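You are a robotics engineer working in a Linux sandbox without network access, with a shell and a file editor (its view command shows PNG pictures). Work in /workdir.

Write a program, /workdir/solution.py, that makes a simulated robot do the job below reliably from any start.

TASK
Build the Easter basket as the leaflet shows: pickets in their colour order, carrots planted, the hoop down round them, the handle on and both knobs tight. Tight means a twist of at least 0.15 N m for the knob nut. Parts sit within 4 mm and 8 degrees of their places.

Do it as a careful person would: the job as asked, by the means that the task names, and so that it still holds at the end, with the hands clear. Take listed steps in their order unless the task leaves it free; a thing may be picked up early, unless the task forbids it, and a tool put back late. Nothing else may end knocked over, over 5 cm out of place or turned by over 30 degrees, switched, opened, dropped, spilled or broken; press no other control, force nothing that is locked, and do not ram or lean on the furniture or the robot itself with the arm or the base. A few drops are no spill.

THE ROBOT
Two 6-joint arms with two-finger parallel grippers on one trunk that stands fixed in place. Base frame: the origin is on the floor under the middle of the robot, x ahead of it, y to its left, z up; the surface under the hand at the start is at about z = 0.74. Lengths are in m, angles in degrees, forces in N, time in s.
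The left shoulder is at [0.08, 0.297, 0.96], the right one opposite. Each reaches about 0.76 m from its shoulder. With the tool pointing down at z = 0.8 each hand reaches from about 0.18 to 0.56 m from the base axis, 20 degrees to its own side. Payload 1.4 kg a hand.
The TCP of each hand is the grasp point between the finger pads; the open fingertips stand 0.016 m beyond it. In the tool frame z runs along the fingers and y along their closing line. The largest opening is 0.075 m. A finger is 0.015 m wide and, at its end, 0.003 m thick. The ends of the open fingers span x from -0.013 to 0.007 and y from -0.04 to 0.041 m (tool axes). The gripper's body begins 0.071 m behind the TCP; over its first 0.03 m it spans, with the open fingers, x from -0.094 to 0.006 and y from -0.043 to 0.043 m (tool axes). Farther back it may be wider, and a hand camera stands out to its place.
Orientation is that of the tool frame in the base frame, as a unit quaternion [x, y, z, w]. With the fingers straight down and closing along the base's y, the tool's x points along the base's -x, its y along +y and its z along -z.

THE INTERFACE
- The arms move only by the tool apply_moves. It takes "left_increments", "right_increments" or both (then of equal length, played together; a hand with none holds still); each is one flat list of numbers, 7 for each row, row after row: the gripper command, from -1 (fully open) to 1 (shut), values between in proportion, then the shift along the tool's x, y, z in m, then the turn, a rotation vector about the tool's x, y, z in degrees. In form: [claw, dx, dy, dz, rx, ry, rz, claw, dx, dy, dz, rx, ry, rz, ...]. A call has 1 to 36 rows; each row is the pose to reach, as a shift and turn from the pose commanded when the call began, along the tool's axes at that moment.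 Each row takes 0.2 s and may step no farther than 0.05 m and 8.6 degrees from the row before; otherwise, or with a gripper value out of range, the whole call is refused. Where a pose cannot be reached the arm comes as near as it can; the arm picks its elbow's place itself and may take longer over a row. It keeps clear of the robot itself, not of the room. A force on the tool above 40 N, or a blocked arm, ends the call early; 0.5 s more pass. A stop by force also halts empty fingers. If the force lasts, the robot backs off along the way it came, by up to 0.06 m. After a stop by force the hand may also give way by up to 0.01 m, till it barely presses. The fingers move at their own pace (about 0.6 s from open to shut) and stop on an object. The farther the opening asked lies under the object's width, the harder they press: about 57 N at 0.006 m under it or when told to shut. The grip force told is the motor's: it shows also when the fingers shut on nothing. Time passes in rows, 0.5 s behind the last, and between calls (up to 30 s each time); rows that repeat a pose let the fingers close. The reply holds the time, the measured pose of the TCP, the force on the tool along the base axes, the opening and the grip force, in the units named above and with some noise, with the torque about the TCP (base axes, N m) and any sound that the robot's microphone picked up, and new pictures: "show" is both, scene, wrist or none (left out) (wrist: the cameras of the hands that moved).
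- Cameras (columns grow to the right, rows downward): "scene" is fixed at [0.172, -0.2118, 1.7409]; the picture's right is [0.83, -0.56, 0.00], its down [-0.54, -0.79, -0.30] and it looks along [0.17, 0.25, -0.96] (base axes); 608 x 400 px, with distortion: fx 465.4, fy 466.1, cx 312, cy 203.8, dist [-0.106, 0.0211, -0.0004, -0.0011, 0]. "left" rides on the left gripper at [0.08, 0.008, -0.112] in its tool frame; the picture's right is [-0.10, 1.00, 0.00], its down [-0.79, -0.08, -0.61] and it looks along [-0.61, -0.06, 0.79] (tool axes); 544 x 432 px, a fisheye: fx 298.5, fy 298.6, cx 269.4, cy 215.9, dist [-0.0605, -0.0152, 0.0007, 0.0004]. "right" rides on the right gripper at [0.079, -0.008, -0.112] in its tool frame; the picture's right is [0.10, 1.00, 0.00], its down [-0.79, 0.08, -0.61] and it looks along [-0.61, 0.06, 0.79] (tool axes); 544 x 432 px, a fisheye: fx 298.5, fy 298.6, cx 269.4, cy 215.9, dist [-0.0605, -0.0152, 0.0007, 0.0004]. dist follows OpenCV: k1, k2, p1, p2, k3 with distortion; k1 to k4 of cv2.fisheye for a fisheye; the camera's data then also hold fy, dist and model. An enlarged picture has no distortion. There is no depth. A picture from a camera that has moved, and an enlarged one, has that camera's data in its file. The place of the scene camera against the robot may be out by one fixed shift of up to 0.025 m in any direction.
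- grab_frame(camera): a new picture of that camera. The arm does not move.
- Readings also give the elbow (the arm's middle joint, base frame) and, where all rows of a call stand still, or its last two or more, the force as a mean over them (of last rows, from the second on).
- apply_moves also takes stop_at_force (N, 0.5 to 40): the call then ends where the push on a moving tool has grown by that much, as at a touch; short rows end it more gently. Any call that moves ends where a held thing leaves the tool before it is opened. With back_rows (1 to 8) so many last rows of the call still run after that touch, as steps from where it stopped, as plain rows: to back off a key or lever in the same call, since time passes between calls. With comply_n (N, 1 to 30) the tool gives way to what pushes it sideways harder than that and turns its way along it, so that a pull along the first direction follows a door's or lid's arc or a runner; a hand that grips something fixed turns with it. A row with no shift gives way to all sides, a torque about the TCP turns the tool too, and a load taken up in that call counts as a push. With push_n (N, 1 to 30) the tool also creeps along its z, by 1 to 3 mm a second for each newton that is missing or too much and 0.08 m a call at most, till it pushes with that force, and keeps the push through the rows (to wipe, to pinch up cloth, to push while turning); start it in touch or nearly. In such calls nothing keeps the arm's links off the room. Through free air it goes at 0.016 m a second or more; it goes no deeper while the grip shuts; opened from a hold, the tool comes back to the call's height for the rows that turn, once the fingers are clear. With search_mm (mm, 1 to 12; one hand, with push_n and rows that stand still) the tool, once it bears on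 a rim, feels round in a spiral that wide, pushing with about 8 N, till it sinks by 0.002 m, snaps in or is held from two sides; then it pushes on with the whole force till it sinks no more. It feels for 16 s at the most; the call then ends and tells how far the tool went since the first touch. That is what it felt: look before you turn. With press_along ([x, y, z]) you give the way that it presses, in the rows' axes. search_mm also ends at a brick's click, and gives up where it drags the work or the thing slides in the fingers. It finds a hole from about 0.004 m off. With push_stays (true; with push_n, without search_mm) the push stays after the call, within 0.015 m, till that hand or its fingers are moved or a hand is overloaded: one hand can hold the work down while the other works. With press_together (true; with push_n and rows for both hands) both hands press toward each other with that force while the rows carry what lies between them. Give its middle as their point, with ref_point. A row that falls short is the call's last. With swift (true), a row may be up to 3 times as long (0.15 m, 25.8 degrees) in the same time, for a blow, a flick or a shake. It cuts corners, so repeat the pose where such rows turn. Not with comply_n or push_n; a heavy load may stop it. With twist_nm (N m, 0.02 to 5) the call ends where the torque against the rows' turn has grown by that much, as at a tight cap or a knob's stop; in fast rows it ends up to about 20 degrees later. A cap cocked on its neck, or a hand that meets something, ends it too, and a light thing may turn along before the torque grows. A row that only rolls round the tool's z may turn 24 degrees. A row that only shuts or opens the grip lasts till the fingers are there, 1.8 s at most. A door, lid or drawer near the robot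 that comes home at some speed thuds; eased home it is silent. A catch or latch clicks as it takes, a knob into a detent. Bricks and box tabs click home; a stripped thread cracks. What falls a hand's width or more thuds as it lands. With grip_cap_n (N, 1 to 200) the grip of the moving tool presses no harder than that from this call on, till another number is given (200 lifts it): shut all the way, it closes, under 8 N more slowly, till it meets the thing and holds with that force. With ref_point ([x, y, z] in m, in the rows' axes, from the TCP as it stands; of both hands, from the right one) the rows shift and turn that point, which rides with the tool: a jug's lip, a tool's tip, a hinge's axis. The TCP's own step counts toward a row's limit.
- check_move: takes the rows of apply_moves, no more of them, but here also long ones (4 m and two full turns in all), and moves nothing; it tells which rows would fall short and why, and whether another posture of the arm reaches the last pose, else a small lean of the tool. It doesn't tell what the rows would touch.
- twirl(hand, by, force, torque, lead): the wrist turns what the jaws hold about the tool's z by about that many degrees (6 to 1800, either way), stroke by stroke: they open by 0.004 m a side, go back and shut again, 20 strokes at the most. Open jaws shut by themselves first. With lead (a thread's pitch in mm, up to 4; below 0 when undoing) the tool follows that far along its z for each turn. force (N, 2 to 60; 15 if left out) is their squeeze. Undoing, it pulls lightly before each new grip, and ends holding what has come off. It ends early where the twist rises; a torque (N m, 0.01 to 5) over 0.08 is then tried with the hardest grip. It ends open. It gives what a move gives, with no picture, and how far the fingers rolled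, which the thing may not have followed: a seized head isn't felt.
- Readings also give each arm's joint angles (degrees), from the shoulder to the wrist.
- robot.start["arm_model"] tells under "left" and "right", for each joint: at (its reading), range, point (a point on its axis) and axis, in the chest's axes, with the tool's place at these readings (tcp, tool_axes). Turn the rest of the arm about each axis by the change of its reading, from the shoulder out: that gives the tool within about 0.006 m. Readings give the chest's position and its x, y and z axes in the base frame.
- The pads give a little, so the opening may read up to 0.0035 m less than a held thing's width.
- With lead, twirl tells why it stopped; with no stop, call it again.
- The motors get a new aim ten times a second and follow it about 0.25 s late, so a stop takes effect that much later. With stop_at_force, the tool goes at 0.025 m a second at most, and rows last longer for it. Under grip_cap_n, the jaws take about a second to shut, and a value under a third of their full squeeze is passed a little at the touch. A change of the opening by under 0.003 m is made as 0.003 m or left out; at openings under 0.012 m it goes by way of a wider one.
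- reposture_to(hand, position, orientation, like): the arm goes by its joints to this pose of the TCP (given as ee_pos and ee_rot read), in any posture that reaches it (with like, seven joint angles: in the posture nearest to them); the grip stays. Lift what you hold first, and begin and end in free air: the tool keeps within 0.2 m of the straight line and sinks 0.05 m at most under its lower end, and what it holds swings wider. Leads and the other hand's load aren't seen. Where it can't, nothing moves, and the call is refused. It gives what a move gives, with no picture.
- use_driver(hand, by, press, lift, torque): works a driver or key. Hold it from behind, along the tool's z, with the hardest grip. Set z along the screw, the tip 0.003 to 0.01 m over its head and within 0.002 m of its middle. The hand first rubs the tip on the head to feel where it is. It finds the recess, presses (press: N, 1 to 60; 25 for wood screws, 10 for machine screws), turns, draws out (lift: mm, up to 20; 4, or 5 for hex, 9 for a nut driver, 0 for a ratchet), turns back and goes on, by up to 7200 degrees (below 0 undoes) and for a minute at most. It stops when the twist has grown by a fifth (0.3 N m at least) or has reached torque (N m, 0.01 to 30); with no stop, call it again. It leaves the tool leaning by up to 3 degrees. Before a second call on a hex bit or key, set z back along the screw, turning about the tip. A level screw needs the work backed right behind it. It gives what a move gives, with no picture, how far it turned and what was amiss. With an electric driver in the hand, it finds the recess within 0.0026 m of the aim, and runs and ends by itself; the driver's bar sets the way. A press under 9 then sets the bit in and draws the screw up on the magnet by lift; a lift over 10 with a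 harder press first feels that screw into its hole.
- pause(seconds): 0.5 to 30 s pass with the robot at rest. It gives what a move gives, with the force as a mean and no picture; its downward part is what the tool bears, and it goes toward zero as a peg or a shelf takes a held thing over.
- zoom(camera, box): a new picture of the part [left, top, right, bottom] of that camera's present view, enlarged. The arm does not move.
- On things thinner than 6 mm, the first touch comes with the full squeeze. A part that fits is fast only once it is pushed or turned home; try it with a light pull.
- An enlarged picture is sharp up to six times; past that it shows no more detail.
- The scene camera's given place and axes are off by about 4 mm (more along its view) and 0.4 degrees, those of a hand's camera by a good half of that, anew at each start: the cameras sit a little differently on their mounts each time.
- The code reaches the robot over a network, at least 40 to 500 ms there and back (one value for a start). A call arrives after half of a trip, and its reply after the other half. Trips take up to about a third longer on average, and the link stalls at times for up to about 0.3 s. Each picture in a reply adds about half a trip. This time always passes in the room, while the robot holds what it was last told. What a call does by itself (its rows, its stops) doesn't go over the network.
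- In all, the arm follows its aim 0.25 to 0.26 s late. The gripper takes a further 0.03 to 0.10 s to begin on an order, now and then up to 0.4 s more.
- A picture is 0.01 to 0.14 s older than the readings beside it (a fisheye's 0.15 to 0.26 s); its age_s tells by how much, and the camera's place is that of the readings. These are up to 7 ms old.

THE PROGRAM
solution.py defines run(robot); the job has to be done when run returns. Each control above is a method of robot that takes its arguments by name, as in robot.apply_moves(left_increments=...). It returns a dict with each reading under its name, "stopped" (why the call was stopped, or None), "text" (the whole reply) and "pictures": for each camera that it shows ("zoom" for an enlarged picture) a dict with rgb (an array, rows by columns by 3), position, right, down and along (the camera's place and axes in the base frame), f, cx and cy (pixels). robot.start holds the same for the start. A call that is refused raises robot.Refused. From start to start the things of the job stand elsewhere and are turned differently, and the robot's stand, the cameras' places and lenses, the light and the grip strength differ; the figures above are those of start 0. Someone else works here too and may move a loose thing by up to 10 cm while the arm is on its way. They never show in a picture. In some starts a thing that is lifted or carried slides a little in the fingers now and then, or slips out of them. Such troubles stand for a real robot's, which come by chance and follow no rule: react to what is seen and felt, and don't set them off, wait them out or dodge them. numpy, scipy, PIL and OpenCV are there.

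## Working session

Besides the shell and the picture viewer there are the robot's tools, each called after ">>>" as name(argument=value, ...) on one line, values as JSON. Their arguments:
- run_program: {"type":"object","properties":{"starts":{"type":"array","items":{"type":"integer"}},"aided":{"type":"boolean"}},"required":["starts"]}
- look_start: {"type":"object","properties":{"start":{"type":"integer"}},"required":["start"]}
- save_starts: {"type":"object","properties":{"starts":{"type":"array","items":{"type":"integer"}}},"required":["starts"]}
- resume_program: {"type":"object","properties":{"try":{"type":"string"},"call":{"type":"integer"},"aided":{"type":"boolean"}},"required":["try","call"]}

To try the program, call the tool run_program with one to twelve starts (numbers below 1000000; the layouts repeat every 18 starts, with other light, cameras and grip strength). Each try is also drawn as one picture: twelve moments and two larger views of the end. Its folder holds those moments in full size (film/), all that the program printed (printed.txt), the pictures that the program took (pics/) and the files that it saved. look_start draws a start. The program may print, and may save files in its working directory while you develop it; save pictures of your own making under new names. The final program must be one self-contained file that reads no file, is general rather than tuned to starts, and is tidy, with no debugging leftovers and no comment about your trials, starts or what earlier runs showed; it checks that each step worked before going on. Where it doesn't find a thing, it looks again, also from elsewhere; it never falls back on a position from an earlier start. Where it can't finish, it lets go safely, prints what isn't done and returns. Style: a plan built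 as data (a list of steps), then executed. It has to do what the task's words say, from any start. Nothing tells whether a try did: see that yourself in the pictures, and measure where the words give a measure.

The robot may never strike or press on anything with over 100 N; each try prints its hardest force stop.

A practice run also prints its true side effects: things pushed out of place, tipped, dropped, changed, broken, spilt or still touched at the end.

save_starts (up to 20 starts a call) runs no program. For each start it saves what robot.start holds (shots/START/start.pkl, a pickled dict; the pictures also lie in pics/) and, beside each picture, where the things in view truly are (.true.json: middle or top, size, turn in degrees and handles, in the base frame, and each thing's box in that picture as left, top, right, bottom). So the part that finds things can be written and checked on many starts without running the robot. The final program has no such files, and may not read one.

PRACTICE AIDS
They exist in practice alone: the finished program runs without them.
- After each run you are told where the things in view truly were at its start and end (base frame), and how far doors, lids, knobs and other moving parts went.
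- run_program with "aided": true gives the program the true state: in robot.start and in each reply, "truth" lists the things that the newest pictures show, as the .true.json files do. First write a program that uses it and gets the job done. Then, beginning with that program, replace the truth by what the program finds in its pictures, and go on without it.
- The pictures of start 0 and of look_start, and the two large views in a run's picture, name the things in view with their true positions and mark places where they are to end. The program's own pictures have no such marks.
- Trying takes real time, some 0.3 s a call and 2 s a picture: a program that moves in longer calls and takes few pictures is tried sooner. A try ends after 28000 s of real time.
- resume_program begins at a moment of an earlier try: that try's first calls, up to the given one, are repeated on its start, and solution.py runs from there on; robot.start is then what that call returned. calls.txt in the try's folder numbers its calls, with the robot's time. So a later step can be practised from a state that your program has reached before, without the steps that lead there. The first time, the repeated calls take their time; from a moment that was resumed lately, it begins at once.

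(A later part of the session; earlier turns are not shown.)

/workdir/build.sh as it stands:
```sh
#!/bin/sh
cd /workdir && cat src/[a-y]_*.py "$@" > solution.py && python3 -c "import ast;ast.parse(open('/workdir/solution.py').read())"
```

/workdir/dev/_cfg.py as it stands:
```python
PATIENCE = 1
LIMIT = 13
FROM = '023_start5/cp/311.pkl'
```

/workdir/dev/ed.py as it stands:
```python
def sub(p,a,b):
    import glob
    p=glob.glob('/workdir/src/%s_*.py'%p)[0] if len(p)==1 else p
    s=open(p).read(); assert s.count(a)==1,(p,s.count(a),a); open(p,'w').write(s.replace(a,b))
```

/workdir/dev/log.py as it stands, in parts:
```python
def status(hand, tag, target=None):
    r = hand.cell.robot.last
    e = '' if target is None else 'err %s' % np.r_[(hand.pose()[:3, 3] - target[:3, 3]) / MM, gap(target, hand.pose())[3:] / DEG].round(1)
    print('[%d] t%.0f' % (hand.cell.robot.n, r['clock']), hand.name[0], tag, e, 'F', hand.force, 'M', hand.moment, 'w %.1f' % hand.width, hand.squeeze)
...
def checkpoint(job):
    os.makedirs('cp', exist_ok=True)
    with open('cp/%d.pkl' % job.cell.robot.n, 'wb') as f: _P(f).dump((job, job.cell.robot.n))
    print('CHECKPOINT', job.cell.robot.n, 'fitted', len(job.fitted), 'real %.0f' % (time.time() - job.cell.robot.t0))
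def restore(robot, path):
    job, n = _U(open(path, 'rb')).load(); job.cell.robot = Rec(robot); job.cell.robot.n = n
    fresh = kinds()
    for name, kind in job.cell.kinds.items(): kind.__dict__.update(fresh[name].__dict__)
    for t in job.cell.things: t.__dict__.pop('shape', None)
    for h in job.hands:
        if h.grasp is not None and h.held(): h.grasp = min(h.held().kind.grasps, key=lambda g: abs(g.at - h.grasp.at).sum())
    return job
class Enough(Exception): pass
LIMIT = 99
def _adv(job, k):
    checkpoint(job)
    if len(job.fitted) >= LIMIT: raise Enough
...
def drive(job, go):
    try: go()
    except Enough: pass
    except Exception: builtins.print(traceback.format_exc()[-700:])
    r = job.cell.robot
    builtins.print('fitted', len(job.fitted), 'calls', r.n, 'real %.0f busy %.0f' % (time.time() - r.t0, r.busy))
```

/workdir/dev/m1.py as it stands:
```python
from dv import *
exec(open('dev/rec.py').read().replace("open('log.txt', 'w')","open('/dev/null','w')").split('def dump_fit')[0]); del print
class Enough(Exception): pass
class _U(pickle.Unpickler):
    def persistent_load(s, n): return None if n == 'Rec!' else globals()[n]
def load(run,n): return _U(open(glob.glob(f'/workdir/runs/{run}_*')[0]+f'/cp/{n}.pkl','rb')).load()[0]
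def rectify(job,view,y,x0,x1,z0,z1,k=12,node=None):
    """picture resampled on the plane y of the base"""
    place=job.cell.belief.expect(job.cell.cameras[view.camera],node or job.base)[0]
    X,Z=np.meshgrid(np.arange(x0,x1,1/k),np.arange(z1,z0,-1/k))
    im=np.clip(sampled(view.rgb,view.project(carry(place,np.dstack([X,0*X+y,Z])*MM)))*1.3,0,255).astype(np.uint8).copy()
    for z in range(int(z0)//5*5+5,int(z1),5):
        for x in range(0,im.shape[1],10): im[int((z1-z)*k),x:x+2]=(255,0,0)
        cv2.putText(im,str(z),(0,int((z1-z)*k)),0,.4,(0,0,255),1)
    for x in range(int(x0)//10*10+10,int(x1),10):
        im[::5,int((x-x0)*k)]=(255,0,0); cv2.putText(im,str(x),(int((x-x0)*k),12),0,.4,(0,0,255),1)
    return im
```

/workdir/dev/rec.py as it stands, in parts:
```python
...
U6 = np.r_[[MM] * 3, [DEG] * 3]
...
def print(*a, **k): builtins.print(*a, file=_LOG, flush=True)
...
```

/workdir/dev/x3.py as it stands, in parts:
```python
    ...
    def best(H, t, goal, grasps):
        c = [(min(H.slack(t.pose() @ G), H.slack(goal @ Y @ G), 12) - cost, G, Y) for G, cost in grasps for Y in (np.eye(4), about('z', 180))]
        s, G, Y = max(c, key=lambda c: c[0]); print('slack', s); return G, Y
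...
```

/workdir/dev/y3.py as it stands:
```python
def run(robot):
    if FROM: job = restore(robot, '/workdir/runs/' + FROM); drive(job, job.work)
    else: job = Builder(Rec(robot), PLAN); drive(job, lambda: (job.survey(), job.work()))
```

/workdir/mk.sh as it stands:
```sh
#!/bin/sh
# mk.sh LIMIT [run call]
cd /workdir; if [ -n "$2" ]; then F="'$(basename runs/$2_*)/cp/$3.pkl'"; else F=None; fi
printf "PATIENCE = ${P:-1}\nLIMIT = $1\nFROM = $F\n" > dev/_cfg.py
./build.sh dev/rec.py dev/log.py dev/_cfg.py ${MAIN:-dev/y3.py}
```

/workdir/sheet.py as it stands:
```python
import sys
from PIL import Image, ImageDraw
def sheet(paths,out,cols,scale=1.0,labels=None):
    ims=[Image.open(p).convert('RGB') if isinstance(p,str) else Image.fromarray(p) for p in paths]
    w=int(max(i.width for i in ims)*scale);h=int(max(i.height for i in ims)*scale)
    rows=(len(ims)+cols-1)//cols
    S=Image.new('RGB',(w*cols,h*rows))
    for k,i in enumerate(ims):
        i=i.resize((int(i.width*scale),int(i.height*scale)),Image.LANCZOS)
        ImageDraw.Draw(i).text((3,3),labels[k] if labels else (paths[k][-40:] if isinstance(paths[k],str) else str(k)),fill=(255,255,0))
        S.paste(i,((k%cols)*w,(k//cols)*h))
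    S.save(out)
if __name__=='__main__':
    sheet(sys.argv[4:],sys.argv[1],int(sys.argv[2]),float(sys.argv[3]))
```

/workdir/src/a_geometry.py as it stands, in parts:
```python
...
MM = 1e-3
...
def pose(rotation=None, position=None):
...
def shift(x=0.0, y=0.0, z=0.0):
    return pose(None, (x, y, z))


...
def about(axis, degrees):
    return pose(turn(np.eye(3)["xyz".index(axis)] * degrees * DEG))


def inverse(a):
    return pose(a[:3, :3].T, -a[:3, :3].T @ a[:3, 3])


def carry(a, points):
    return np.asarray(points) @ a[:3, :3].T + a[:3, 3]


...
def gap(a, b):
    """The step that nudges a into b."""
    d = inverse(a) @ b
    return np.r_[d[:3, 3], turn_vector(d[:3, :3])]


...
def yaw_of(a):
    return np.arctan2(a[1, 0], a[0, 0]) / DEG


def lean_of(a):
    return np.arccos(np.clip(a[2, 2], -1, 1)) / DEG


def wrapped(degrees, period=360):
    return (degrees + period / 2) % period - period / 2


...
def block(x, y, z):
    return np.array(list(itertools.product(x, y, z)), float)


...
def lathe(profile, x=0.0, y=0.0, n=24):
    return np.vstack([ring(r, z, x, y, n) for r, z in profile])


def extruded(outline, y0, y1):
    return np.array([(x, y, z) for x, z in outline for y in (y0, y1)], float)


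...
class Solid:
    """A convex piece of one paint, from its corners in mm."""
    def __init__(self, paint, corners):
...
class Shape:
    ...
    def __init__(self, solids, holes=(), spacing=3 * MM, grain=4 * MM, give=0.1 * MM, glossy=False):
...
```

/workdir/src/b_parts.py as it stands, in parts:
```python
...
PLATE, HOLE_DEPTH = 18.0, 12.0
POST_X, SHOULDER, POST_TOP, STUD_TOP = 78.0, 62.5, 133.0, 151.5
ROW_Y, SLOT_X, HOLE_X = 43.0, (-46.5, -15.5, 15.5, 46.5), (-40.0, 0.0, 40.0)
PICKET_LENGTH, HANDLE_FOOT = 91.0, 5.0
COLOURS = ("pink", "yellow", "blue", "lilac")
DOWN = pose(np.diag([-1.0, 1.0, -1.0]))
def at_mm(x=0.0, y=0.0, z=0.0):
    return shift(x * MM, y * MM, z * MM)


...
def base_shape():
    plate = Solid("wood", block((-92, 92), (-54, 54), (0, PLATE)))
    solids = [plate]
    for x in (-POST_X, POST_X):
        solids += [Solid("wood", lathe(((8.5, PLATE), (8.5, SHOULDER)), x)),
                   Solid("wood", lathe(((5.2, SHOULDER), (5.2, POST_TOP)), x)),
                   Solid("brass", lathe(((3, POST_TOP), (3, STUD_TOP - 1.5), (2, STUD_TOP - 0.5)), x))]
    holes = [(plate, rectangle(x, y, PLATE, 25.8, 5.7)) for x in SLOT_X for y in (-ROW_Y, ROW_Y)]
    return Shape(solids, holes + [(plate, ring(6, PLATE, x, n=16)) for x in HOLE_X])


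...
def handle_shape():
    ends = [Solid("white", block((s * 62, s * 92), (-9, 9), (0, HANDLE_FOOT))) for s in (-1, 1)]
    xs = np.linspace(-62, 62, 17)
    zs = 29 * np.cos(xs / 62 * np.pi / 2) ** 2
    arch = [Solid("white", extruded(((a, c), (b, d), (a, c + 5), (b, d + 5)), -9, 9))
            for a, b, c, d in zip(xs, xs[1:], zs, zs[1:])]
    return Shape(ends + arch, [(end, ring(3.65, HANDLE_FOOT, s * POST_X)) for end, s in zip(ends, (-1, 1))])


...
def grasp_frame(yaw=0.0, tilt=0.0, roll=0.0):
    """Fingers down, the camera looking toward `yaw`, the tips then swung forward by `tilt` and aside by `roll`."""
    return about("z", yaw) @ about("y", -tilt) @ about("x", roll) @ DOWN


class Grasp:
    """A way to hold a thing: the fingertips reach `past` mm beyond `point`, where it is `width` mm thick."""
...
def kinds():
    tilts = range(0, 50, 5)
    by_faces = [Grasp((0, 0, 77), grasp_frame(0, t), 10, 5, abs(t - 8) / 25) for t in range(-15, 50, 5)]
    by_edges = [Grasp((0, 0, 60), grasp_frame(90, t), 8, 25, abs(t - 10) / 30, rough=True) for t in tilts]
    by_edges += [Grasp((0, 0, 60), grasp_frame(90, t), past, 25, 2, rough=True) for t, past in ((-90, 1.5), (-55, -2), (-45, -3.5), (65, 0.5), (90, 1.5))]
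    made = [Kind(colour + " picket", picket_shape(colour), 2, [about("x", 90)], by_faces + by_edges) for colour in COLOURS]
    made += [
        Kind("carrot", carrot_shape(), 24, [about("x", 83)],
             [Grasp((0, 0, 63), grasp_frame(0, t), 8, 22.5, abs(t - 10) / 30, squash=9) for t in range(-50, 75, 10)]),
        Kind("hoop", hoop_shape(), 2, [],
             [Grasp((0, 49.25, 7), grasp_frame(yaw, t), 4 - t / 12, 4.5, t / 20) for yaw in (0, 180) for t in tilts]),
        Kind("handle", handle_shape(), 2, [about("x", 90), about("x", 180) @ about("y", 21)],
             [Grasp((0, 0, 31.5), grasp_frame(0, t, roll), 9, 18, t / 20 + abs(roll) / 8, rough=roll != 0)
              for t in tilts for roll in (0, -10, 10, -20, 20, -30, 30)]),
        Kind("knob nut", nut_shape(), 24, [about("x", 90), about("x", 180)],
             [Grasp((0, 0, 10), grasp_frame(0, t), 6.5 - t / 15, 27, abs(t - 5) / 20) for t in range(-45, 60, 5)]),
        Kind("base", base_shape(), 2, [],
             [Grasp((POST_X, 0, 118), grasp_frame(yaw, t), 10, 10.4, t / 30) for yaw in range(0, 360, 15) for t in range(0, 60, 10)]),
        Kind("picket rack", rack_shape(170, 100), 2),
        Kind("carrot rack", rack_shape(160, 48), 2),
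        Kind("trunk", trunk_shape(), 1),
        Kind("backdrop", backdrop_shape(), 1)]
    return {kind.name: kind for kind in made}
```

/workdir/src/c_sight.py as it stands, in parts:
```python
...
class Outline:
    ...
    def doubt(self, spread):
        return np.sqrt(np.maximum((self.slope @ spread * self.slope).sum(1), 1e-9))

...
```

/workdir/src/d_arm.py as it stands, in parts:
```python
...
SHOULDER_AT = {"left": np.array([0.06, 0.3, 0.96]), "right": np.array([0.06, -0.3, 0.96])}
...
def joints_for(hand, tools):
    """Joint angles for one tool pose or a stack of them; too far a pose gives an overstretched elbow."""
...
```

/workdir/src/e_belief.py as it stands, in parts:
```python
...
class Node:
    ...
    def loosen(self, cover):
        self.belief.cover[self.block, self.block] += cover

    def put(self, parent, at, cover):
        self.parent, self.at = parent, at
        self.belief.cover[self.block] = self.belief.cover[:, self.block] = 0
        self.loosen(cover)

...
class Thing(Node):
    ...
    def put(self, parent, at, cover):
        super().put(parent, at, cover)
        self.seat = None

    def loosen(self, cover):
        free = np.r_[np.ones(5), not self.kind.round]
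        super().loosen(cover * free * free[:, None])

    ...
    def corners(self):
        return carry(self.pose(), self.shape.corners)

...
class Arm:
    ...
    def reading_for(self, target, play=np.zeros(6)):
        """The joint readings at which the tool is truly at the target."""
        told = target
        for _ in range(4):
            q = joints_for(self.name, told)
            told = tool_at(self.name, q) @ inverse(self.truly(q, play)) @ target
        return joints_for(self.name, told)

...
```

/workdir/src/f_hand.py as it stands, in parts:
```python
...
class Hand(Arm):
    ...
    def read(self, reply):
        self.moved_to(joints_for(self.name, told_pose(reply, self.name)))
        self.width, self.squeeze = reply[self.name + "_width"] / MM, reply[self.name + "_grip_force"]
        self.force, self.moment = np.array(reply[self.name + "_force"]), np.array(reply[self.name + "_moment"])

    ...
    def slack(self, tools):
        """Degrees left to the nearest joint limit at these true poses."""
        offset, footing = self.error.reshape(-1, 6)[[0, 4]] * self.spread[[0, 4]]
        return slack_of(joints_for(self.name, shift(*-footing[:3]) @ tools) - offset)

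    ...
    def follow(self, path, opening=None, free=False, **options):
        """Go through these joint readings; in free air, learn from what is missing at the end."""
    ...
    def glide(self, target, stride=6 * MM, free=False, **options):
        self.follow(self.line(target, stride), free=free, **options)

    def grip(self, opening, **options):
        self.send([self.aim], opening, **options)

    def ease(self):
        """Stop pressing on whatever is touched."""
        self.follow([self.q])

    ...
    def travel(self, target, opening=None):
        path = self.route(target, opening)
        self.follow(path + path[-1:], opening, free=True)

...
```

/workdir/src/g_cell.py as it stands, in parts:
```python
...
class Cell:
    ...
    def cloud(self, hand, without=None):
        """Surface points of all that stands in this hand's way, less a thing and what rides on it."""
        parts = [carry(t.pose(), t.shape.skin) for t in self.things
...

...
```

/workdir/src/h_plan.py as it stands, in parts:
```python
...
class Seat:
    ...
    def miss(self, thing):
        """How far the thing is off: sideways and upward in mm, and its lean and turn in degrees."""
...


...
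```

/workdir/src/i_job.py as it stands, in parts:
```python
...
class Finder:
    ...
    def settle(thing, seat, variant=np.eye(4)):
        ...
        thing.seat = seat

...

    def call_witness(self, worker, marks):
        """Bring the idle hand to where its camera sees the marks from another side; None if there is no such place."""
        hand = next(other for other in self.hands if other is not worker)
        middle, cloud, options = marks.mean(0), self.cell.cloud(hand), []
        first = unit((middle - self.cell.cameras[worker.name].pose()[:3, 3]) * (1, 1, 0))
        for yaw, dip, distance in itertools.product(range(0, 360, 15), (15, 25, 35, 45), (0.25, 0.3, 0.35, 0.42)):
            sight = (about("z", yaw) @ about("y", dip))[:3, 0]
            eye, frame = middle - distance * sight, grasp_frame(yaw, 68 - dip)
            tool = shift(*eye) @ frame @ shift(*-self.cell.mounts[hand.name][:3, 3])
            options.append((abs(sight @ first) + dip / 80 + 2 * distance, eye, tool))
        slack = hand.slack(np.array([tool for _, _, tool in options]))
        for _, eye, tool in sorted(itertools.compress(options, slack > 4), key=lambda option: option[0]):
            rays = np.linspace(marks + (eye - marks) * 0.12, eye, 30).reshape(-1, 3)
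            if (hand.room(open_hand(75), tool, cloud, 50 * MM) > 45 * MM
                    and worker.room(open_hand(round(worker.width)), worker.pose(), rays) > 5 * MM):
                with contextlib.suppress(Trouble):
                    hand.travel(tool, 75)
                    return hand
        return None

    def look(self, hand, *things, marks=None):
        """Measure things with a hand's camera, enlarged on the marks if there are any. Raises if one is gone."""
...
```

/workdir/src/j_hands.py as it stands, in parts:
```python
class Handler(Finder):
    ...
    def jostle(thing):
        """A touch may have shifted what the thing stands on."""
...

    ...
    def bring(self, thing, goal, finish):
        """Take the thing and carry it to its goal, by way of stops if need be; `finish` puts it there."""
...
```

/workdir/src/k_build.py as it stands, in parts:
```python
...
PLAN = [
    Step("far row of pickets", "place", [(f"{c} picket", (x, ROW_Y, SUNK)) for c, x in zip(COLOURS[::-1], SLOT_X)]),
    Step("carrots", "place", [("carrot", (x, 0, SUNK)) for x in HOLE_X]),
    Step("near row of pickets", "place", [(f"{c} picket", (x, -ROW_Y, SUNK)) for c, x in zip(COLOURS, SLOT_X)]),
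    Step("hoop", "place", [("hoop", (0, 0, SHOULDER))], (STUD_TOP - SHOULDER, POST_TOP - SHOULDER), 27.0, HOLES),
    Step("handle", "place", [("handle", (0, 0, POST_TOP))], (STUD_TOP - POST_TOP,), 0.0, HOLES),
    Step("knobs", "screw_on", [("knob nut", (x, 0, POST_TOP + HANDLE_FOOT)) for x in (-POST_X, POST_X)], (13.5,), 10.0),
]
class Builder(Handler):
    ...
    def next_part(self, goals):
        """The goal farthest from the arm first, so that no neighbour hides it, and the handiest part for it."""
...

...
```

View /workdir/v/a.png

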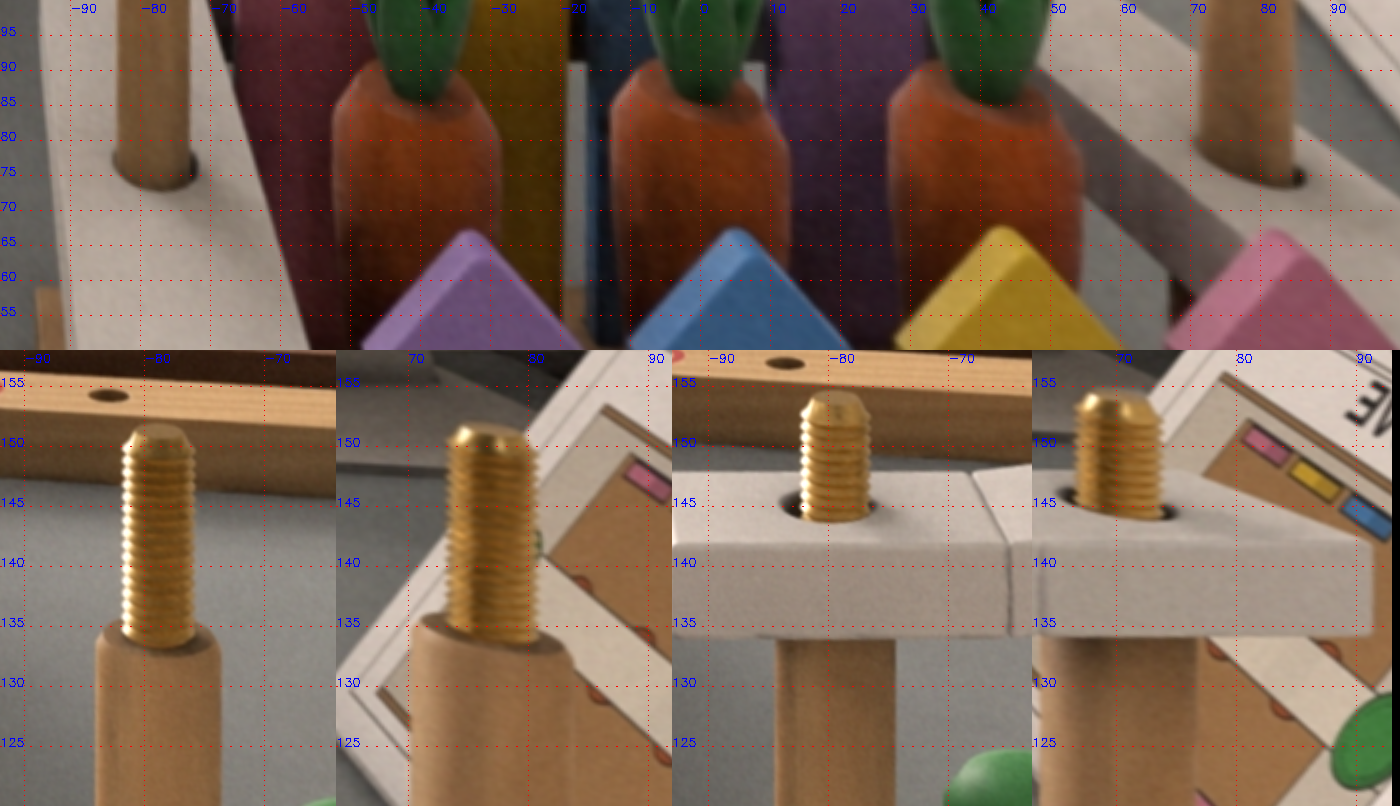

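```bash
cd /workdir && python3 - <<'E'
import sys; sys.path.insert(0,'dev')
from ed import sub
sub('b','78.0, 62.5, 133.0, 151.5','78.0, 64.0, 135.0, 152.0')
sub('b','91.0, 5.0','91.0, 8.0')
sub('b','''lathe(((5.2, SHOULDER), (5.2, POST_TOP)), x)''','''lathe(((5.15, SHOULDER), (5.15, POST_TOP - 0.4)), x)''')
sub('b','''lathe(((3, POST_TOP), (3, STUD_TOP - 1.5), (2, STUD_TOP - 0.5)), x)''','''lathe(((2.9, POST_TOP), (2.9, STUD_TOP - 1.5), (1.8, STUD_TOP)), x)''')
sub('b','''block((s * 62, s * 92), (-9, 9)''','''block((s * 64, s * 92), (-9, 9)''')
sub('b','''    xs = np.linspace(-62, 62, 17)
    zs = 29 * np.cos(xs / 62 * np.pi / 2) ** 2
    arch = [Solid("white", extruded(((a, c), (b, d), (a, c + 5), (b, d + 5)), -9, 9))''','''    xs = np.linspace(-64, 64, 17)
    zs = 26 * np.cos(xs / 64 * np.pi / 2) ** 2
    arch = [Solid("white", extruded(((a, c), (b, d), (a, c + HANDLE_FOOT), (b, d + HANDLE_FOOT)), -9, 9))''')
sub('b','Grasp((0, 0, 31.5), grasp_frame(0, t, roll), 9,','Grasp((0, 0, 30), grasp_frame(0, t, roll), 8,')
sub('k','(13.5,), 10.0)','(STUD_TOP - POST_TOP - HANDLE_FOOT,), 9.0)')
sub('i','def call_witness(self, worker, marks):','def call_witness(self, worker, marks, keep_out=np.zeros((0, 3))):')
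sub('i','marks.mean(0), self.cell.cloud(hand), []','marks.mean(0), np.vstack([self.cell.cloud(hand), keep_out]), []')
sub('dev/log.py','''    for t in job.cell.things: t.__dict__.pop('shape', None)
''','''    for t in job.cell.things: t.__dict__.pop('shape', None)
    job.plan = PLAN
    for step, seats in zip(PLAN, job.seats):
        for (_, at), seat in zip(step.parts, seats):
            dz = at[2] * MM - seat.at[2, 3]; seat.at[2, 3] += dz
            seat.__init__(seat.host, seat.at, step.levels, step.release, step.marks, seat.kind)
            if abs(dz) > 1e-6 and seat in job.fitted: job.settle(job.fitted[seat], seat)
''')
E
cat > dev/y4.py <<'E'
def exp(job, hand, thing, seat, variant):
    def tool(height, spin=0):
        return at_mm(z=height) @ seat.pose() @ about('z', -spin) @ variant @ inverse(thing.at)
    def off(): return (gap(seat.pose() @ variant, thing.pose()) / U6).round(1)
    spins = np.arange(-180, 181, 5); ok = hand.slack(np.array([tool(9, s) for s in spins])) > 3
    print('spins', ''.join('+' if o else '.' for o in ok), 'q', hand.reading_for(tool(9)))
    runs = [list(g) for k, g in itertools.groupby(zip(spins, ok), key=lambda p: p[1]) if k]; best = max(runs, key=len); lo, hi = best[0][0], best[-1][0]
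    print(lo, hi)
    hand.travel(tool(seat.hover, lo)); job.look(hand, seat.host, thing); level = seat.levels[0]
    marks = carry(at_mm(z=level) @ seat.pose(), np.array(seat.marks) * MM)
    w = job.call_witness(hand, marks, marks[0] + lathe([(r, z) for r in (60, 110) for z in range(40, 240, 20)]) * MM); print('off', off())
    job.look(w, seat.host, thing); print('off', off())
    around = (marks[:, None] + block((-20, 20), (-20, 20), (-40, 40)) * MM).reshape(-1, 3)
    hand.glide(tool(level + 13, lo), 3 * MM)
    for h in (hand, w): job.look(h, seat.host, thing, marks=around); print('off', off())
    hand.glide(tool(level - 8, lo), 4 * MM); print('off', off())
    job.look(w, seat.host, thing, marks=around); print('off', off())
    job.exp = (hand, w, thing, seat, variant, lo, hi); checkpoint(job)
    for s in np.linspace(lo, hi, 5)[1:]:
        hand.glide(tool(level - 8, s), 12 * MM); print('off', off())
        job.look(w, seat.host, thing, marks=around); print('off', off())
    checkpoint(job)
    raise Enough
def run(robot):
    job = restore(robot, '/workdir/runs/' + FROM)
    k = job.cell.kinds['knob nut']; k.grasps = [g for g in k.grasps if lean_of(g.at @ DOWN) < 1]
    goal, thing = job.next_part([g for g in job.seats[5] if g not in job.fitted])
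    drive(job, lambda: job.bring(thing, goal, functools.partial(exp, job)))
E
MAIN=dev/y4.py ./mk.sh 13 025 336
```

```text
(no output)
```

>>> resume_program(try="025_start5", call=336)

```text
start 5: the program ran to its end; ended at 533 s after 0 calls; force stops 0; side effects: none; picture: runs/026_start5/film.png
truly, at the start (base frame, m): basket base middle [0.408, 0.045, 0.816], turned 169.0 degrees; pink picket middle [0.416, 0.228, 0.791], turned -91.0 degrees; yellow picket middle [0.371, 0.177, 0.791], turned -91.0 degrees; blue picket middle [0.328, 0.23, 0.791], turned -91.0 degrees; lilac picket middle [0.46, 0.228, 0.791], turned -91.0 degrees; lilac picket middle [0.415, 0.176, 0.791], turned -91.0 degrees; blue picket middle [0.372, 0.229, 0.791], turned -91.0 degrees; yellow picket middle [0.327, 0.178, 0.791], turned -91.0 degrees; pink picket middle [0.459, 0.176, 0.791], turned -91.0 degrees; felt carrot middle [0.256, 0.259, 0.798], turned -92.0 degrees; felt carrot middle [0.254, 0.203, 0.798], turned -92.0 degrees; felt carrot middle [0.253, 0.147, 0.798], turned -92.0 degrees; basket hoop middle [0.458, -0.19, 0.747], turned 99.0 degrees; basket handle middle [0.216, -0.117, 0.757], turned 104.0 degrees; knob nut middle [0.272, 0.023, 0.752], turned -2.0 degrees; knob nut middle [0.349, -0.157, 0.752], turned -155.0 degrees
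truly, at the end (base frame, m): basket base middle [0.409, 0.045, 0.816], turned 169.0 degrees; pink picket middle [0.355, 0.014, 0.791], turned -11.0 degrees; yellow picket middle [0.432, 0.084, 0.791], turned -11.0 degrees; blue picket middle [0.415, 0.0, 0.791], turned -11.0 degrees; lilac picket middle [0.445, -0.006, 0.791], turned -11.0 degrees; lilac picket middle [0.371, 0.096, 0.791], turned -12.0 degrees; blue picket middle [0.401, 0.09, 0.791], turned -11.0 degrees; yellow picket middle [0.385, 0.008, 0.791], turned -11.0 degrees; pink picket middle [0.462, 0.078, 0.791], turned -11.0 degrees; felt carrot middle [0.369, 0.052, 0.798], turned -176.0 degrees; felt carrot middle [0.408, 0.045, 0.798], turned 169.0 degrees; felt carrot middle [0.448, 0.038, 0.798], turned 4.0 degrees; basket hoop middle [0.409, 0.045, 0.811], turned -11.0 degrees; basket handle middle [0.408, 0.046, 0.892], turned -11.0 degrees; knob nut middle [0.272, 0.023, 0.752], turned -2.0 degrees; knob nut middle [0.349, -0.157, 0.752], turned -155.0 degrees
Traceback (most recent call last):
  File "solution.py", line 1925, in drive
    try: go()
         ~~^^
  File "solution.py", line 1960, in <lambda>
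    drive(job, lambda: job.bring(thing, goal, functools.partial(exp, job)))
                       ~~~~~~~~~^^^^^^^^^^^^^^^^^^^^^^^^^^^^^^^^^^^^^^^^^^
  File "solution.py", line 1681, in bring
    raise Trouble(f"no way to bring the {thing.name}")
<run_path>.Trouble: no way to bring the knob nut

fitted 13 calls 336 real 1 busy 0
```

```bash
cd /workdir && sleep 1; cut -c1-150 runs/026_start5/log.txt | grep -v "rack"; ls runs/026_start5/ov
```

```text
ls: cannot access 'runs/026_start5/ov': No such file or directory
```

```bash
cd /workdir && cat > dev/m3.py <<'E'
exec(open('dev/m1.py').read())
job=load('025',336); h=job.cell.hands['left']
spins=np.arange(-180,181,5)
for d in (0.25,0.3,0.35,0.4,0.44,0.47,0.5,0.53,0.56,0.6):
    out=[]
    for t in (-45,-30,-15,0,10,20,30,45,60):
        p=SHOULDER_AT['left']*(1,1,0)+d*np.array([np.cos(-.6),np.sin(-.6),0])+(0,0,.74+.152)
        g=Grasp((0,0,10),grasp_frame(0,t),6.5-t/15,27)
        tools=np.array([shift(*p)@about('z',s-34)@g.at for s in spins]); q=joints_for('left',tools)
        ok=(h.slack(tools)>3)
        runs=[list(g) for k,g in itertools.groupby(zip(spins,ok),key=lambda p:p[1]) if k]
        b=max(runs,key=len) if runs else [(0,),(0,)]
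        out.append('%4d:%4d'%(b[0][0],b[-1][0]))
    print(d,' | '.join(out))
E
python3 dev/m3.py
```

```text
0.25   65: 140 | -140: -40 | -130: 130 | -120: 120 | -115: 115 | -110: 105 | -100: 100 |  -85:  85 |  -70:  70
0.3 -135: -75 | -135: -55 | -130: 125 | -120: 120 | -115: 115 | -110: 105 | -100: 100 |  -90:  90 |  -75:  75
0.35   80: 130 | -130: -70 | -125: -35 | -120: 120 | -115: 115 | -110: 110 | -100: 100 |  -90:  90 |  -80:  80
0.4 -130: -90 | -125: -80 |   60: 125 | -120: 120 | -115: 115 | -110: 110 | -105: 100 |  -90:  90 |  -80:  80
0.44 -125: -95 |   85: 125 | -125: -80 | -120: -30 | -115: 115 | -105: 100 |  -95:  90 |  -85:  85 |  -80:  80
0.47   95: 125 | -125: -95 | -120: -90 | -120: -85 | -100: 100 |  -90:  85 |  -85:  85 |  -80:  80 |  -80:  75
0.5 -125:-100 | -125:-100 |  100: 120 |    0:   0 |    0:   0 |  -70:  70 |  -75:  75 |  -80:  75 |  -75:  75
0.53 -120:-105 | -120:-110 | -120:-115 |    0:   0 |    0:   0 |  -25:  25 |  -60:  60 |  -70:  70 |  -70:  70
0.56 -120:-115 | -120:-120 |    0:   0 |    0:   0 |    0:   0 |    0:   0 |  -40:  35 |  -60:  60 |  -65:  65
0.6    0:   0 |    0:   0 |    0:   0 |    0:   0 |    0:   0 |    0:   0 |    0:   0 |  -45:  45 |  -60:  55
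```

```bash
cd /workdir && sed -i 's/if lean_of(g.at @ DOWN) < 1\]/if abs(lean_of(g.at @ DOWN) - 20) < 1 and g.cost < .8]/; s/job.next_part(\[g for g in job.seats\[5\] if g not in job.fitted\])/job.next_part([min(job.seats[5], key=lambda g: g.pose()[0, 3])])/' dev/y4.py && MAIN=dev/y4.py ./mk.sh 13 025 336
```

```text
(no output)
```

>>> resume_program(try="025_start5", call=336)

```text
start 5: the program ran to its end; ended at 578 s after 27 calls; force stops 0; side effects: basket nut is still touched; picture: runs/027_start5/film.png
truly, at the start (base frame, m): basket base middle [0.408, 0.045, 0.816], turned 169.0 degrees; pink picket middle [0.416, 0.228, 0.791], turned -91.0 degrees; yellow picket middle [0.371, 0.177, 0.791], turned -91.0 degrees; blue picket middle [0.328, 0.23, 0.791], turned -91.0 degrees; lilac picket middle [0.46, 0.228, 0.791], turned -91.0 degrees; lilac picket middle [0.415, 0.176, 0.791], turned -91.0 degrees; blue picket middle [0.372, 0.229, 0.791], turned -91.0 degrees; yellow picket middle [0.327, 0.178, 0.791], turned -91.0 degrees; pink picket middle [0.459, 0.176, 0.791], turned -91.0 degrees; felt carrot middle [0.256, 0.259, 0.798], turned -92.0 degrees; felt carrot middle [0.254, 0.203, 0.798], turned -92.0 degrees; felt carrot middle [0.253, 0.147, 0.798], turned -92.0 degrees; basket hoop middle [0.458, -0.19, 0.747], turned 99.0 degrees; basket handle middle [0.216, -0.117, 0.757], turned 104.0 degrees; knob nut middle [0.272, 0.023, 0.752], turned -2.0 degrees; knob nut middle [0.349, -0.157, 0.752], turned -155.0 degrees
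truly, at the end (base frame, m): basket base middle [0.408, 0.045, 0.816], turned 170.0 degrees; pink picket middle [0.355, 0.014, 0.792], turned -10.0 degrees; yellow picket middle [0.431, 0.085, 0.792], turned -11.0 degrees; blue picket middle [0.415, 0.0, 0.792], turned -10.0 degrees; lilac picket middle [0.445, -0.006, 0.792], turned -10.0 degrees; lilac picket middle [0.37, 0.096, 0.792], turned -10.0 degrees; blue picket middle [0.401, 0.09, 0.792], turned -10.0 degrees; yellow picket middle [0.385, 0.008, 0.792], turned -10.0 degrees; pink picket middle [0.461, 0.079, 0.792], turned -10.0 degrees; felt carrot middle [0.368, 0.052, 0.798], turned -175.0 degrees; felt carrot middle [0.408, 0.045, 0.798], turned 169.0 degrees; felt carrot middle [0.447, 0.038, 0.798], turned 4.0 degrees; basket hoop middle [0.408, 0.045, 0.811], turned -10.0 degrees; basket handle middle [0.408, 0.045, 0.892], turned -10.0 degrees; knob nut middle [0.272, 0.023, 0.752], turned -2.0 degrees; knob nut middle [0.331, 0.059, 0.9], turned 80.0 degrees
fitted 13 calls 363 real 87 busy 83
```

```bash
cd /workdir && sleep 1; cut -c1-150 runs/027_start5/log.txt | grep -v "rack"; ls runs/027_start5/ov
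```

```text
[337] t538 l travel [0.25 0.45 1.  ] err [ 2.1 -0.6 -1.1  0.1  0.3  0.5] F [-1.  -1.4 -1.9] M [-0.03 -0.06 -0.05] w 74.8 0.0
== TAKE right knob nut tilt 20 [ 0.356 -0.158  0.739]
[338] t544 r travel [ 0.356 -0.174  0.792] err [ 1.3  1.6  0.1 -0.   0.1 -0.1] F [-0.3  0.6  2. ] M [-0.05  0.07 -0.01] w 40.9 0.0
   [339] see r knob nut share 1.00/1.00 n 80 moved [-0.3  0.8  0.4  0.  -0.   0. ]
   [339] see r base share 0.99/0.99 n 122 moved [ 0.5 -0.7 -0.8 -0.2  0.  -0.1]
[340] t546 r glide z36.2 err [ 0.3 -0.2 -0.3 -0.  -0.  -0.1] F [-0.6 -0.8  2.1] M [0.02 0.07 0.09] w 40.9 0.0
   [341] see r knob nut share 1.00/1.00 n 78 moved [ 0.1  0.2  1.2 -0.  -0.1  0.1]
[342] t548 r glide z19.3 err [-0.  -0.3 -0.3 -0.3 -0.1  0. ] F [ 1.1 -0.5  1.6] M [0.04 0.04 0.06] w 40.9 0.0
   [343] see r knob nut share 0.99/0.99 n 75 moved [-0.  -0.2  0.1 -0.  -0.   0.1]
[344] t549 r grip 0  F [-0.5 -0.7  1.5] M [0.05 0.02 0.04] w 25.8 57.1
[345] t550 r glide z32.5 err [ 1.5  1.   0.3  0.4 -0.2 -0.2] F [ 0.1  0.4 -1.2] M [ 0.   -0.04 -0.01] w 25.8 56.9
   [346] see r knob nut share 1.00/1.00 n 45 moved [0.1 0.4 0.7 0.  0.9 0. ]
spins .................+++++++++++++++++++++++++++++++++++++................... q [51.848 32.327 78.591 50.352 -1.084 -4.181]
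-95 85
[347] t556 r travel [0.343 0.057 0.927] err [ 0.2 -2.3  0.7  0.4  0.2  0.5] F [-3.9 -4.4 -1.6] M [ 0.02  0.   -0.02] w 25.8 57.0
   [348] see r base share 0.92/0.92 n 51 moved [ 0.8  0.2 -0.5  0.3 -0.  -0. ]
   [348] see r knob nut share 0.97/0.97 n 45 moved [ 0.2 -0.1 -0.3  0.  -0.6 -0. ]
   [348] see r knob nut share 0.98/0.98 n 49 moved [-0.3 -0.5  0.6 -0.   0.1 -0.1]
[349] t562 l travel [0.28  0.252 0.98 ] err [ 0.6  1.9  0.6 -0.2  0.2  0.7] F [1.  1.3 0.6] M [0.04 0.03 0.03] w 74.8 0.1
off [-1.2 -0.1 25.6  0.1 -0.3 94.6]
   [350] see l base share 0.92/0.94 n 288 moved [-0.6 -0.7 -0.3 -0.1  0.1 -0. ]
   [350] see l knob nut share 0.99/0.99 n 44 moved [-0.   0.1 -0.8 -0.  -0.2  0. ]
   [350] see l knob nut share 0.99/0.99 n 73 moved [-0.2 -0.  -0.1  0.  -0.  -0. ]
off [-1.1  0.2 24.9  0.3 -0.5 94.5]
[351] t563 r glide z184.9 err [ 0.1 -0.2  0.5  0.  -0.3  0.1] F [0.4 1.  0.1] M [-0.02  0.06 -0.03] w 25.5 56.7
   [352] see r base share 0.97/0.97 n 39 moved [-0.3 -0.2  0.5  0.  -0.   0. ]
   [352] see r knob nut share 0.95/0.95 n 44 moved [-0.1  0.1  0.1 -0.   0.   0. ]
off [-1.  -0.5 22.4  0.2 -0.2 95. ]
   [353] see l base share 0.93/0.97 n 48 moved [ 0.3  0.4  0.2  0.  -0.1 -0. ]
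   [353] see l knob nut share 1.00/1.00 n 41 moved [-0.6 -0.7  0.   0.3  0.2  0. ]
off [-0.5 -0.9 22.3  0.2  0.1 95. ]
[354] t566 r glide z163.8 err [-0.7 -0.6  5.2  0.2 -0.1 -0. ] F [4.5 3.8 4.2] M [-0.22  0.23  0.09] w 25.5 57.4
off [-0.8  0.2  6.2 -0.  -0.2 94.9]
   [355] see l base share 0.98/0.98 n 30 moved [-0.7 -0.  -0.1  0.  -0.1 -0.1]
   [355] see l knob nut share 0.96/0.96 n 43 moved [ 0.   0.1 -0.4  0.2  0.2  0. ]
off [-0.9  0.2  6.  -0.1  0.1 94.9]
CHECKPOINT 355 fitted 13 real 54
[356] t569 r glide z163.8 err [-2.3 -0.9  5.2 -0.1 -0.5  0. ] F [1.5 1.1 1. ] M [-0.13  0.2   0.08] w 25.5 57.3
off [-2.2  1.3  6.2  0.3 -0.4 50. ]
   [357] see l base share 1.00/1.00 n 30 moved [-1.  -0.2 -0.1  0.  -0.1 -0.1]
   [357] see l knob nut share 0.97/0.97 n 50 moved [ 0.4 -1.4 -0.2 -0.3  0.5  0. ]
off [-1.3  0.9  6.1 -0.1 -0.1 50. ]
[358] t572 r glide z163.8 err [-1.6 -0.2  4.9 -0.2 -0.  -0.4] F [2.  2.5 3.2] M [-0.2   0.24  0.13] w 25.5 57.2
off [-1.2  1.1  5.9  0.  -0.   5.4]
   [359] see l base share 1.00/1.00 n 30 moved [-1.1 -0.3 -0.2  0.  -0.  -0.1]
   [359] see l knob nut share 0.99/0.99 n 37 moved [ 0.6  0.1  0.3 -0.3  0.2 -0. ]
off [-0.8  1.2  6.1 -0.2  0.1  5.4]
[360] t575 r glide z163.8 err [-0.8 -0.1  4.7 -0.3 -0.3 -0.6] F [-2.9 -3.3  0.5] M [-0.2   0.01  0.02] w 25.5 57.0
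off [ -0.5   0.5   5.7  -0.   -0.3 -39.3]
   [361] see l base share 1.00/1.00 n 30 moved [-1.  -0.2 -0.2  0.  -0.  -0.1]
   [361] see l knob nut share 0.97/0.97 n 35 moved [-0.5  0.   0.4 -0.1  0.1 -0. ]
off [ -0.7   0.7   5.9  -0.1  -0.2 -39.3]
[362] t578 r glide z163.7 err [-1.   0.   4.4 -0.3 -0.3 -0.7] F [-1.3 -5.5 -0.8] M [-0.11  0.27  0.08] w 25.5 56.7
off [ -0.6   0.6   5.5  -0.2  -0.3 -84.2]
   [363] see l base share 1.00/1.00 n 30 moved [-1.1 -0.3 -0.1  0.1 -0.1 -0.1]
   [363] see l knob nut share 0.96/0.99 n 39 moved [-0.1 -0.7  0.2 -0.  -0.1 -0. ]
off [ -0.9   0.6   5.5  -0.2  -0.3 -84.2]
CHECKPOINT 363 fitted 13 real 87
339.jpg
341.jpg
343.jpg
346.jpg
348.jpg
350.jpg
352.jpg
353.jpg
355.jpg
357.jpg
359.jpg
361.jpg
363.jpg
```

```bash
cd /workdir/runs/027_start5/ov; python3 ../../../sheet.py ../../../v/a.png 3 0.55 348.jpg 352.jpg 353.jpg 355.jpg 359.jpg 363.jpg
```

```text
(no output)
```

View /workdir/v/a.png

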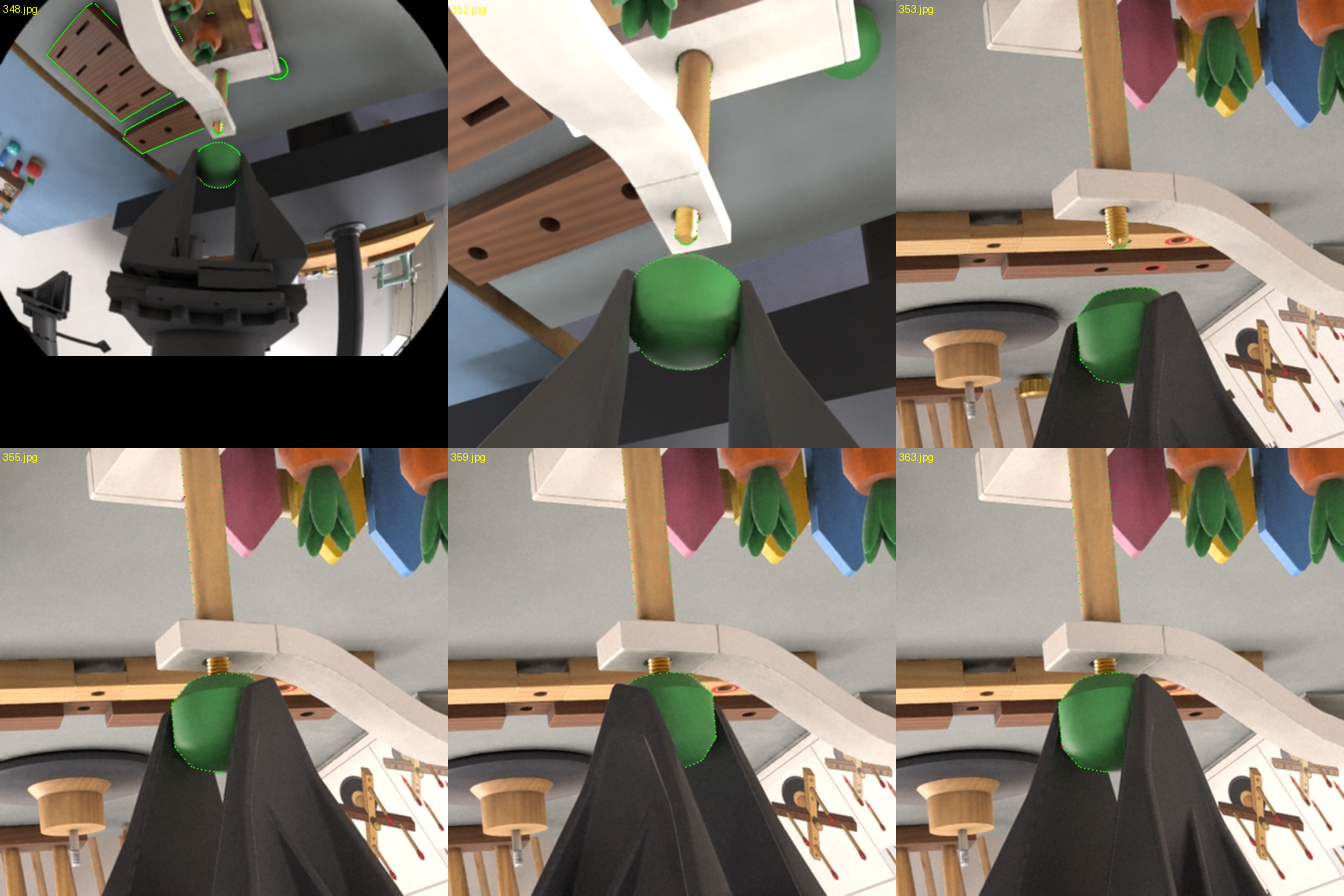

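```bash
cd /workdir && cat > dev/y4.py <<'E'
def exp(job):
    hand, w, nut, seat, variant, lo, hi = job.exp
    grasp = hand.grasp
    def off(): return (gap(seat.pose(), nut.pose()) / U6).round(1)
    def tool(spin, press=0): return at_mm(z=-press) @ shift(*nut.pose()[:3, 3]) @ pose(seat.pose()[:3, :3]) @ about('z', -spin) @ variant @ grasp.at
    def arc(a, b, press=0):
        path = []
        for s in np.linspace(a, b, int(abs(b - a) / 8) + 2)[1:]: path.append(hand.reading_for(tool(s, press), np.clip((hand.reading_for(tool(s + np.sign(b - a), press)) - hand.reading_for(tool(s, press))) * 20, -1, 1)))
        return path
    h = seat.miss(nut)[1]; nut.put(job.base, seat.at @ at_mm(z=h), doubt((.2, .2, 1), .3))
    for k in range(14):
        hand.ease(); hand.grip(40)
        hand.follow(arc(hi, lo)); job.jostle(job.base); nut.loosen(doubt((0, 0, .3), 0)); status(hand, 'back', tool(lo))
        job.look(hand, job.base, nut, marks=nut.corners()); print('off', off(), 'base', job.base.pose()[:3, 3] / MM, yaw_of(job.base.pose())); status(hand, 'seen', tool(lo))
        if k == 9: checkpoint(job)
        hand.grip(0)
        try: hand.follow(arc(lo, hi, 3), twist_nm=0.2)
        except Trouble as t: print(t); status(hand, 'stop', tool(hi)); job.look(w, job.base, nut); break
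        status(hand, 'turned', tool(hi)); nut.at = nut.at @ at_mm(z=-(hi - lo) / 360)
        if abs(wrapped(yaw_of(job.base.pose()) - 169, 180)) > 10: break
    raise Enough
def run(robot):
    job = restore(robot, '/workdir/runs/' + FROM)
    drive(job, lambda: exp(job))
E
MAIN=dev/y4.py ./mk.sh 13 027 363
```

```text
(no output)
```

>>> resume_program(try="027_start5", call=363)

```text
start 5: the program ran to its end; ended at 784 s after 96 calls; force stops 0; side effects: basket nut is still touched; picture: runs/028_start5/film.png
truly, at the start (base frame, m): basket base middle [0.408, 0.045, 0.816], turned 169.0 degrees; pink picket middle [0.416, 0.228, 0.791], turned -91.0 degrees; yellow picket middle [0.371, 0.177, 0.791], turned -91.0 degrees; blue picket middle [0.328, 0.23, 0.791], turned -91.0 degrees; lilac picket middle [0.46, 0.228, 0.791], turned -91.0 degrees; lilac picket middle [0.415, 0.176, 0.791], turned -91.0 degrees; blue picket middle [0.372, 0.229, 0.791], turned -91.0 degrees; yellow picket middle [0.327, 0.178, 0.791], turned -91.0 degrees; pink picket middle [0.459, 0.176, 0.791], turned -91.0 degrees; felt carrot middle [0.256, 0.259, 0.798], turned -92.0 degrees; felt carrot middle [0.254, 0.203, 0.798], turned -92.0 degrees; felt carrot middle [0.253, 0.147, 0.798], turned -92.0 degrees; basket hoop middle [0.458, -0.19, 0.747], turned 99.0 degrees; basket handle middle [0.216, -0.117, 0.757], turned 104.0 degrees; knob nut middle [0.272, 0.023, 0.752], turned -2.0 degrees; knob nut middle [0.349, -0.157, 0.752], turned -155.0 degrees
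truly, at the end (base frame, m): basket base middle [0.39, 0.068, 0.816], turned 164.0 degrees; pink picket middle [0.334, 0.043, 0.791], turned -16.0 degrees; yellow picket middle [0.416, 0.103, 0.791], turned -16.0 degrees; blue picket middle [0.392, 0.023, 0.791], turned -16.0 degrees; lilac picket middle [0.423, 0.016, 0.792], turned -16.0 degrees; lilac picket middle [0.357, 0.121, 0.791], turned -16.0 degrees; blue picket middle [0.387, 0.114, 0.791], turned -16.0 degrees; yellow picket middle [0.363, 0.031, 0.791], turned -16.0 degrees; pink picket middle [0.447, 0.097, 0.791], turned -16.0 degrees; felt carrot middle [0.351, 0.079, 0.798], turned 178.0 degrees; felt carrot middle [0.39, 0.068, 0.798], turned 163.0 degrees; felt carrot middle [0.429, 0.057, 0.798], turned -1.0 degrees; basket hoop middle [0.39, 0.068, 0.811], turned -16.0 degrees; basket handle middle [0.389, 0.068, 0.892], turned -17.0 degrees; knob nut middle [0.272, 0.023, 0.752], turned -2.0 degrees; knob nut middle [0.315, 0.091, 0.894], turned -123.0 degrees
fitted 13 calls 459 real 347 busy 341
```

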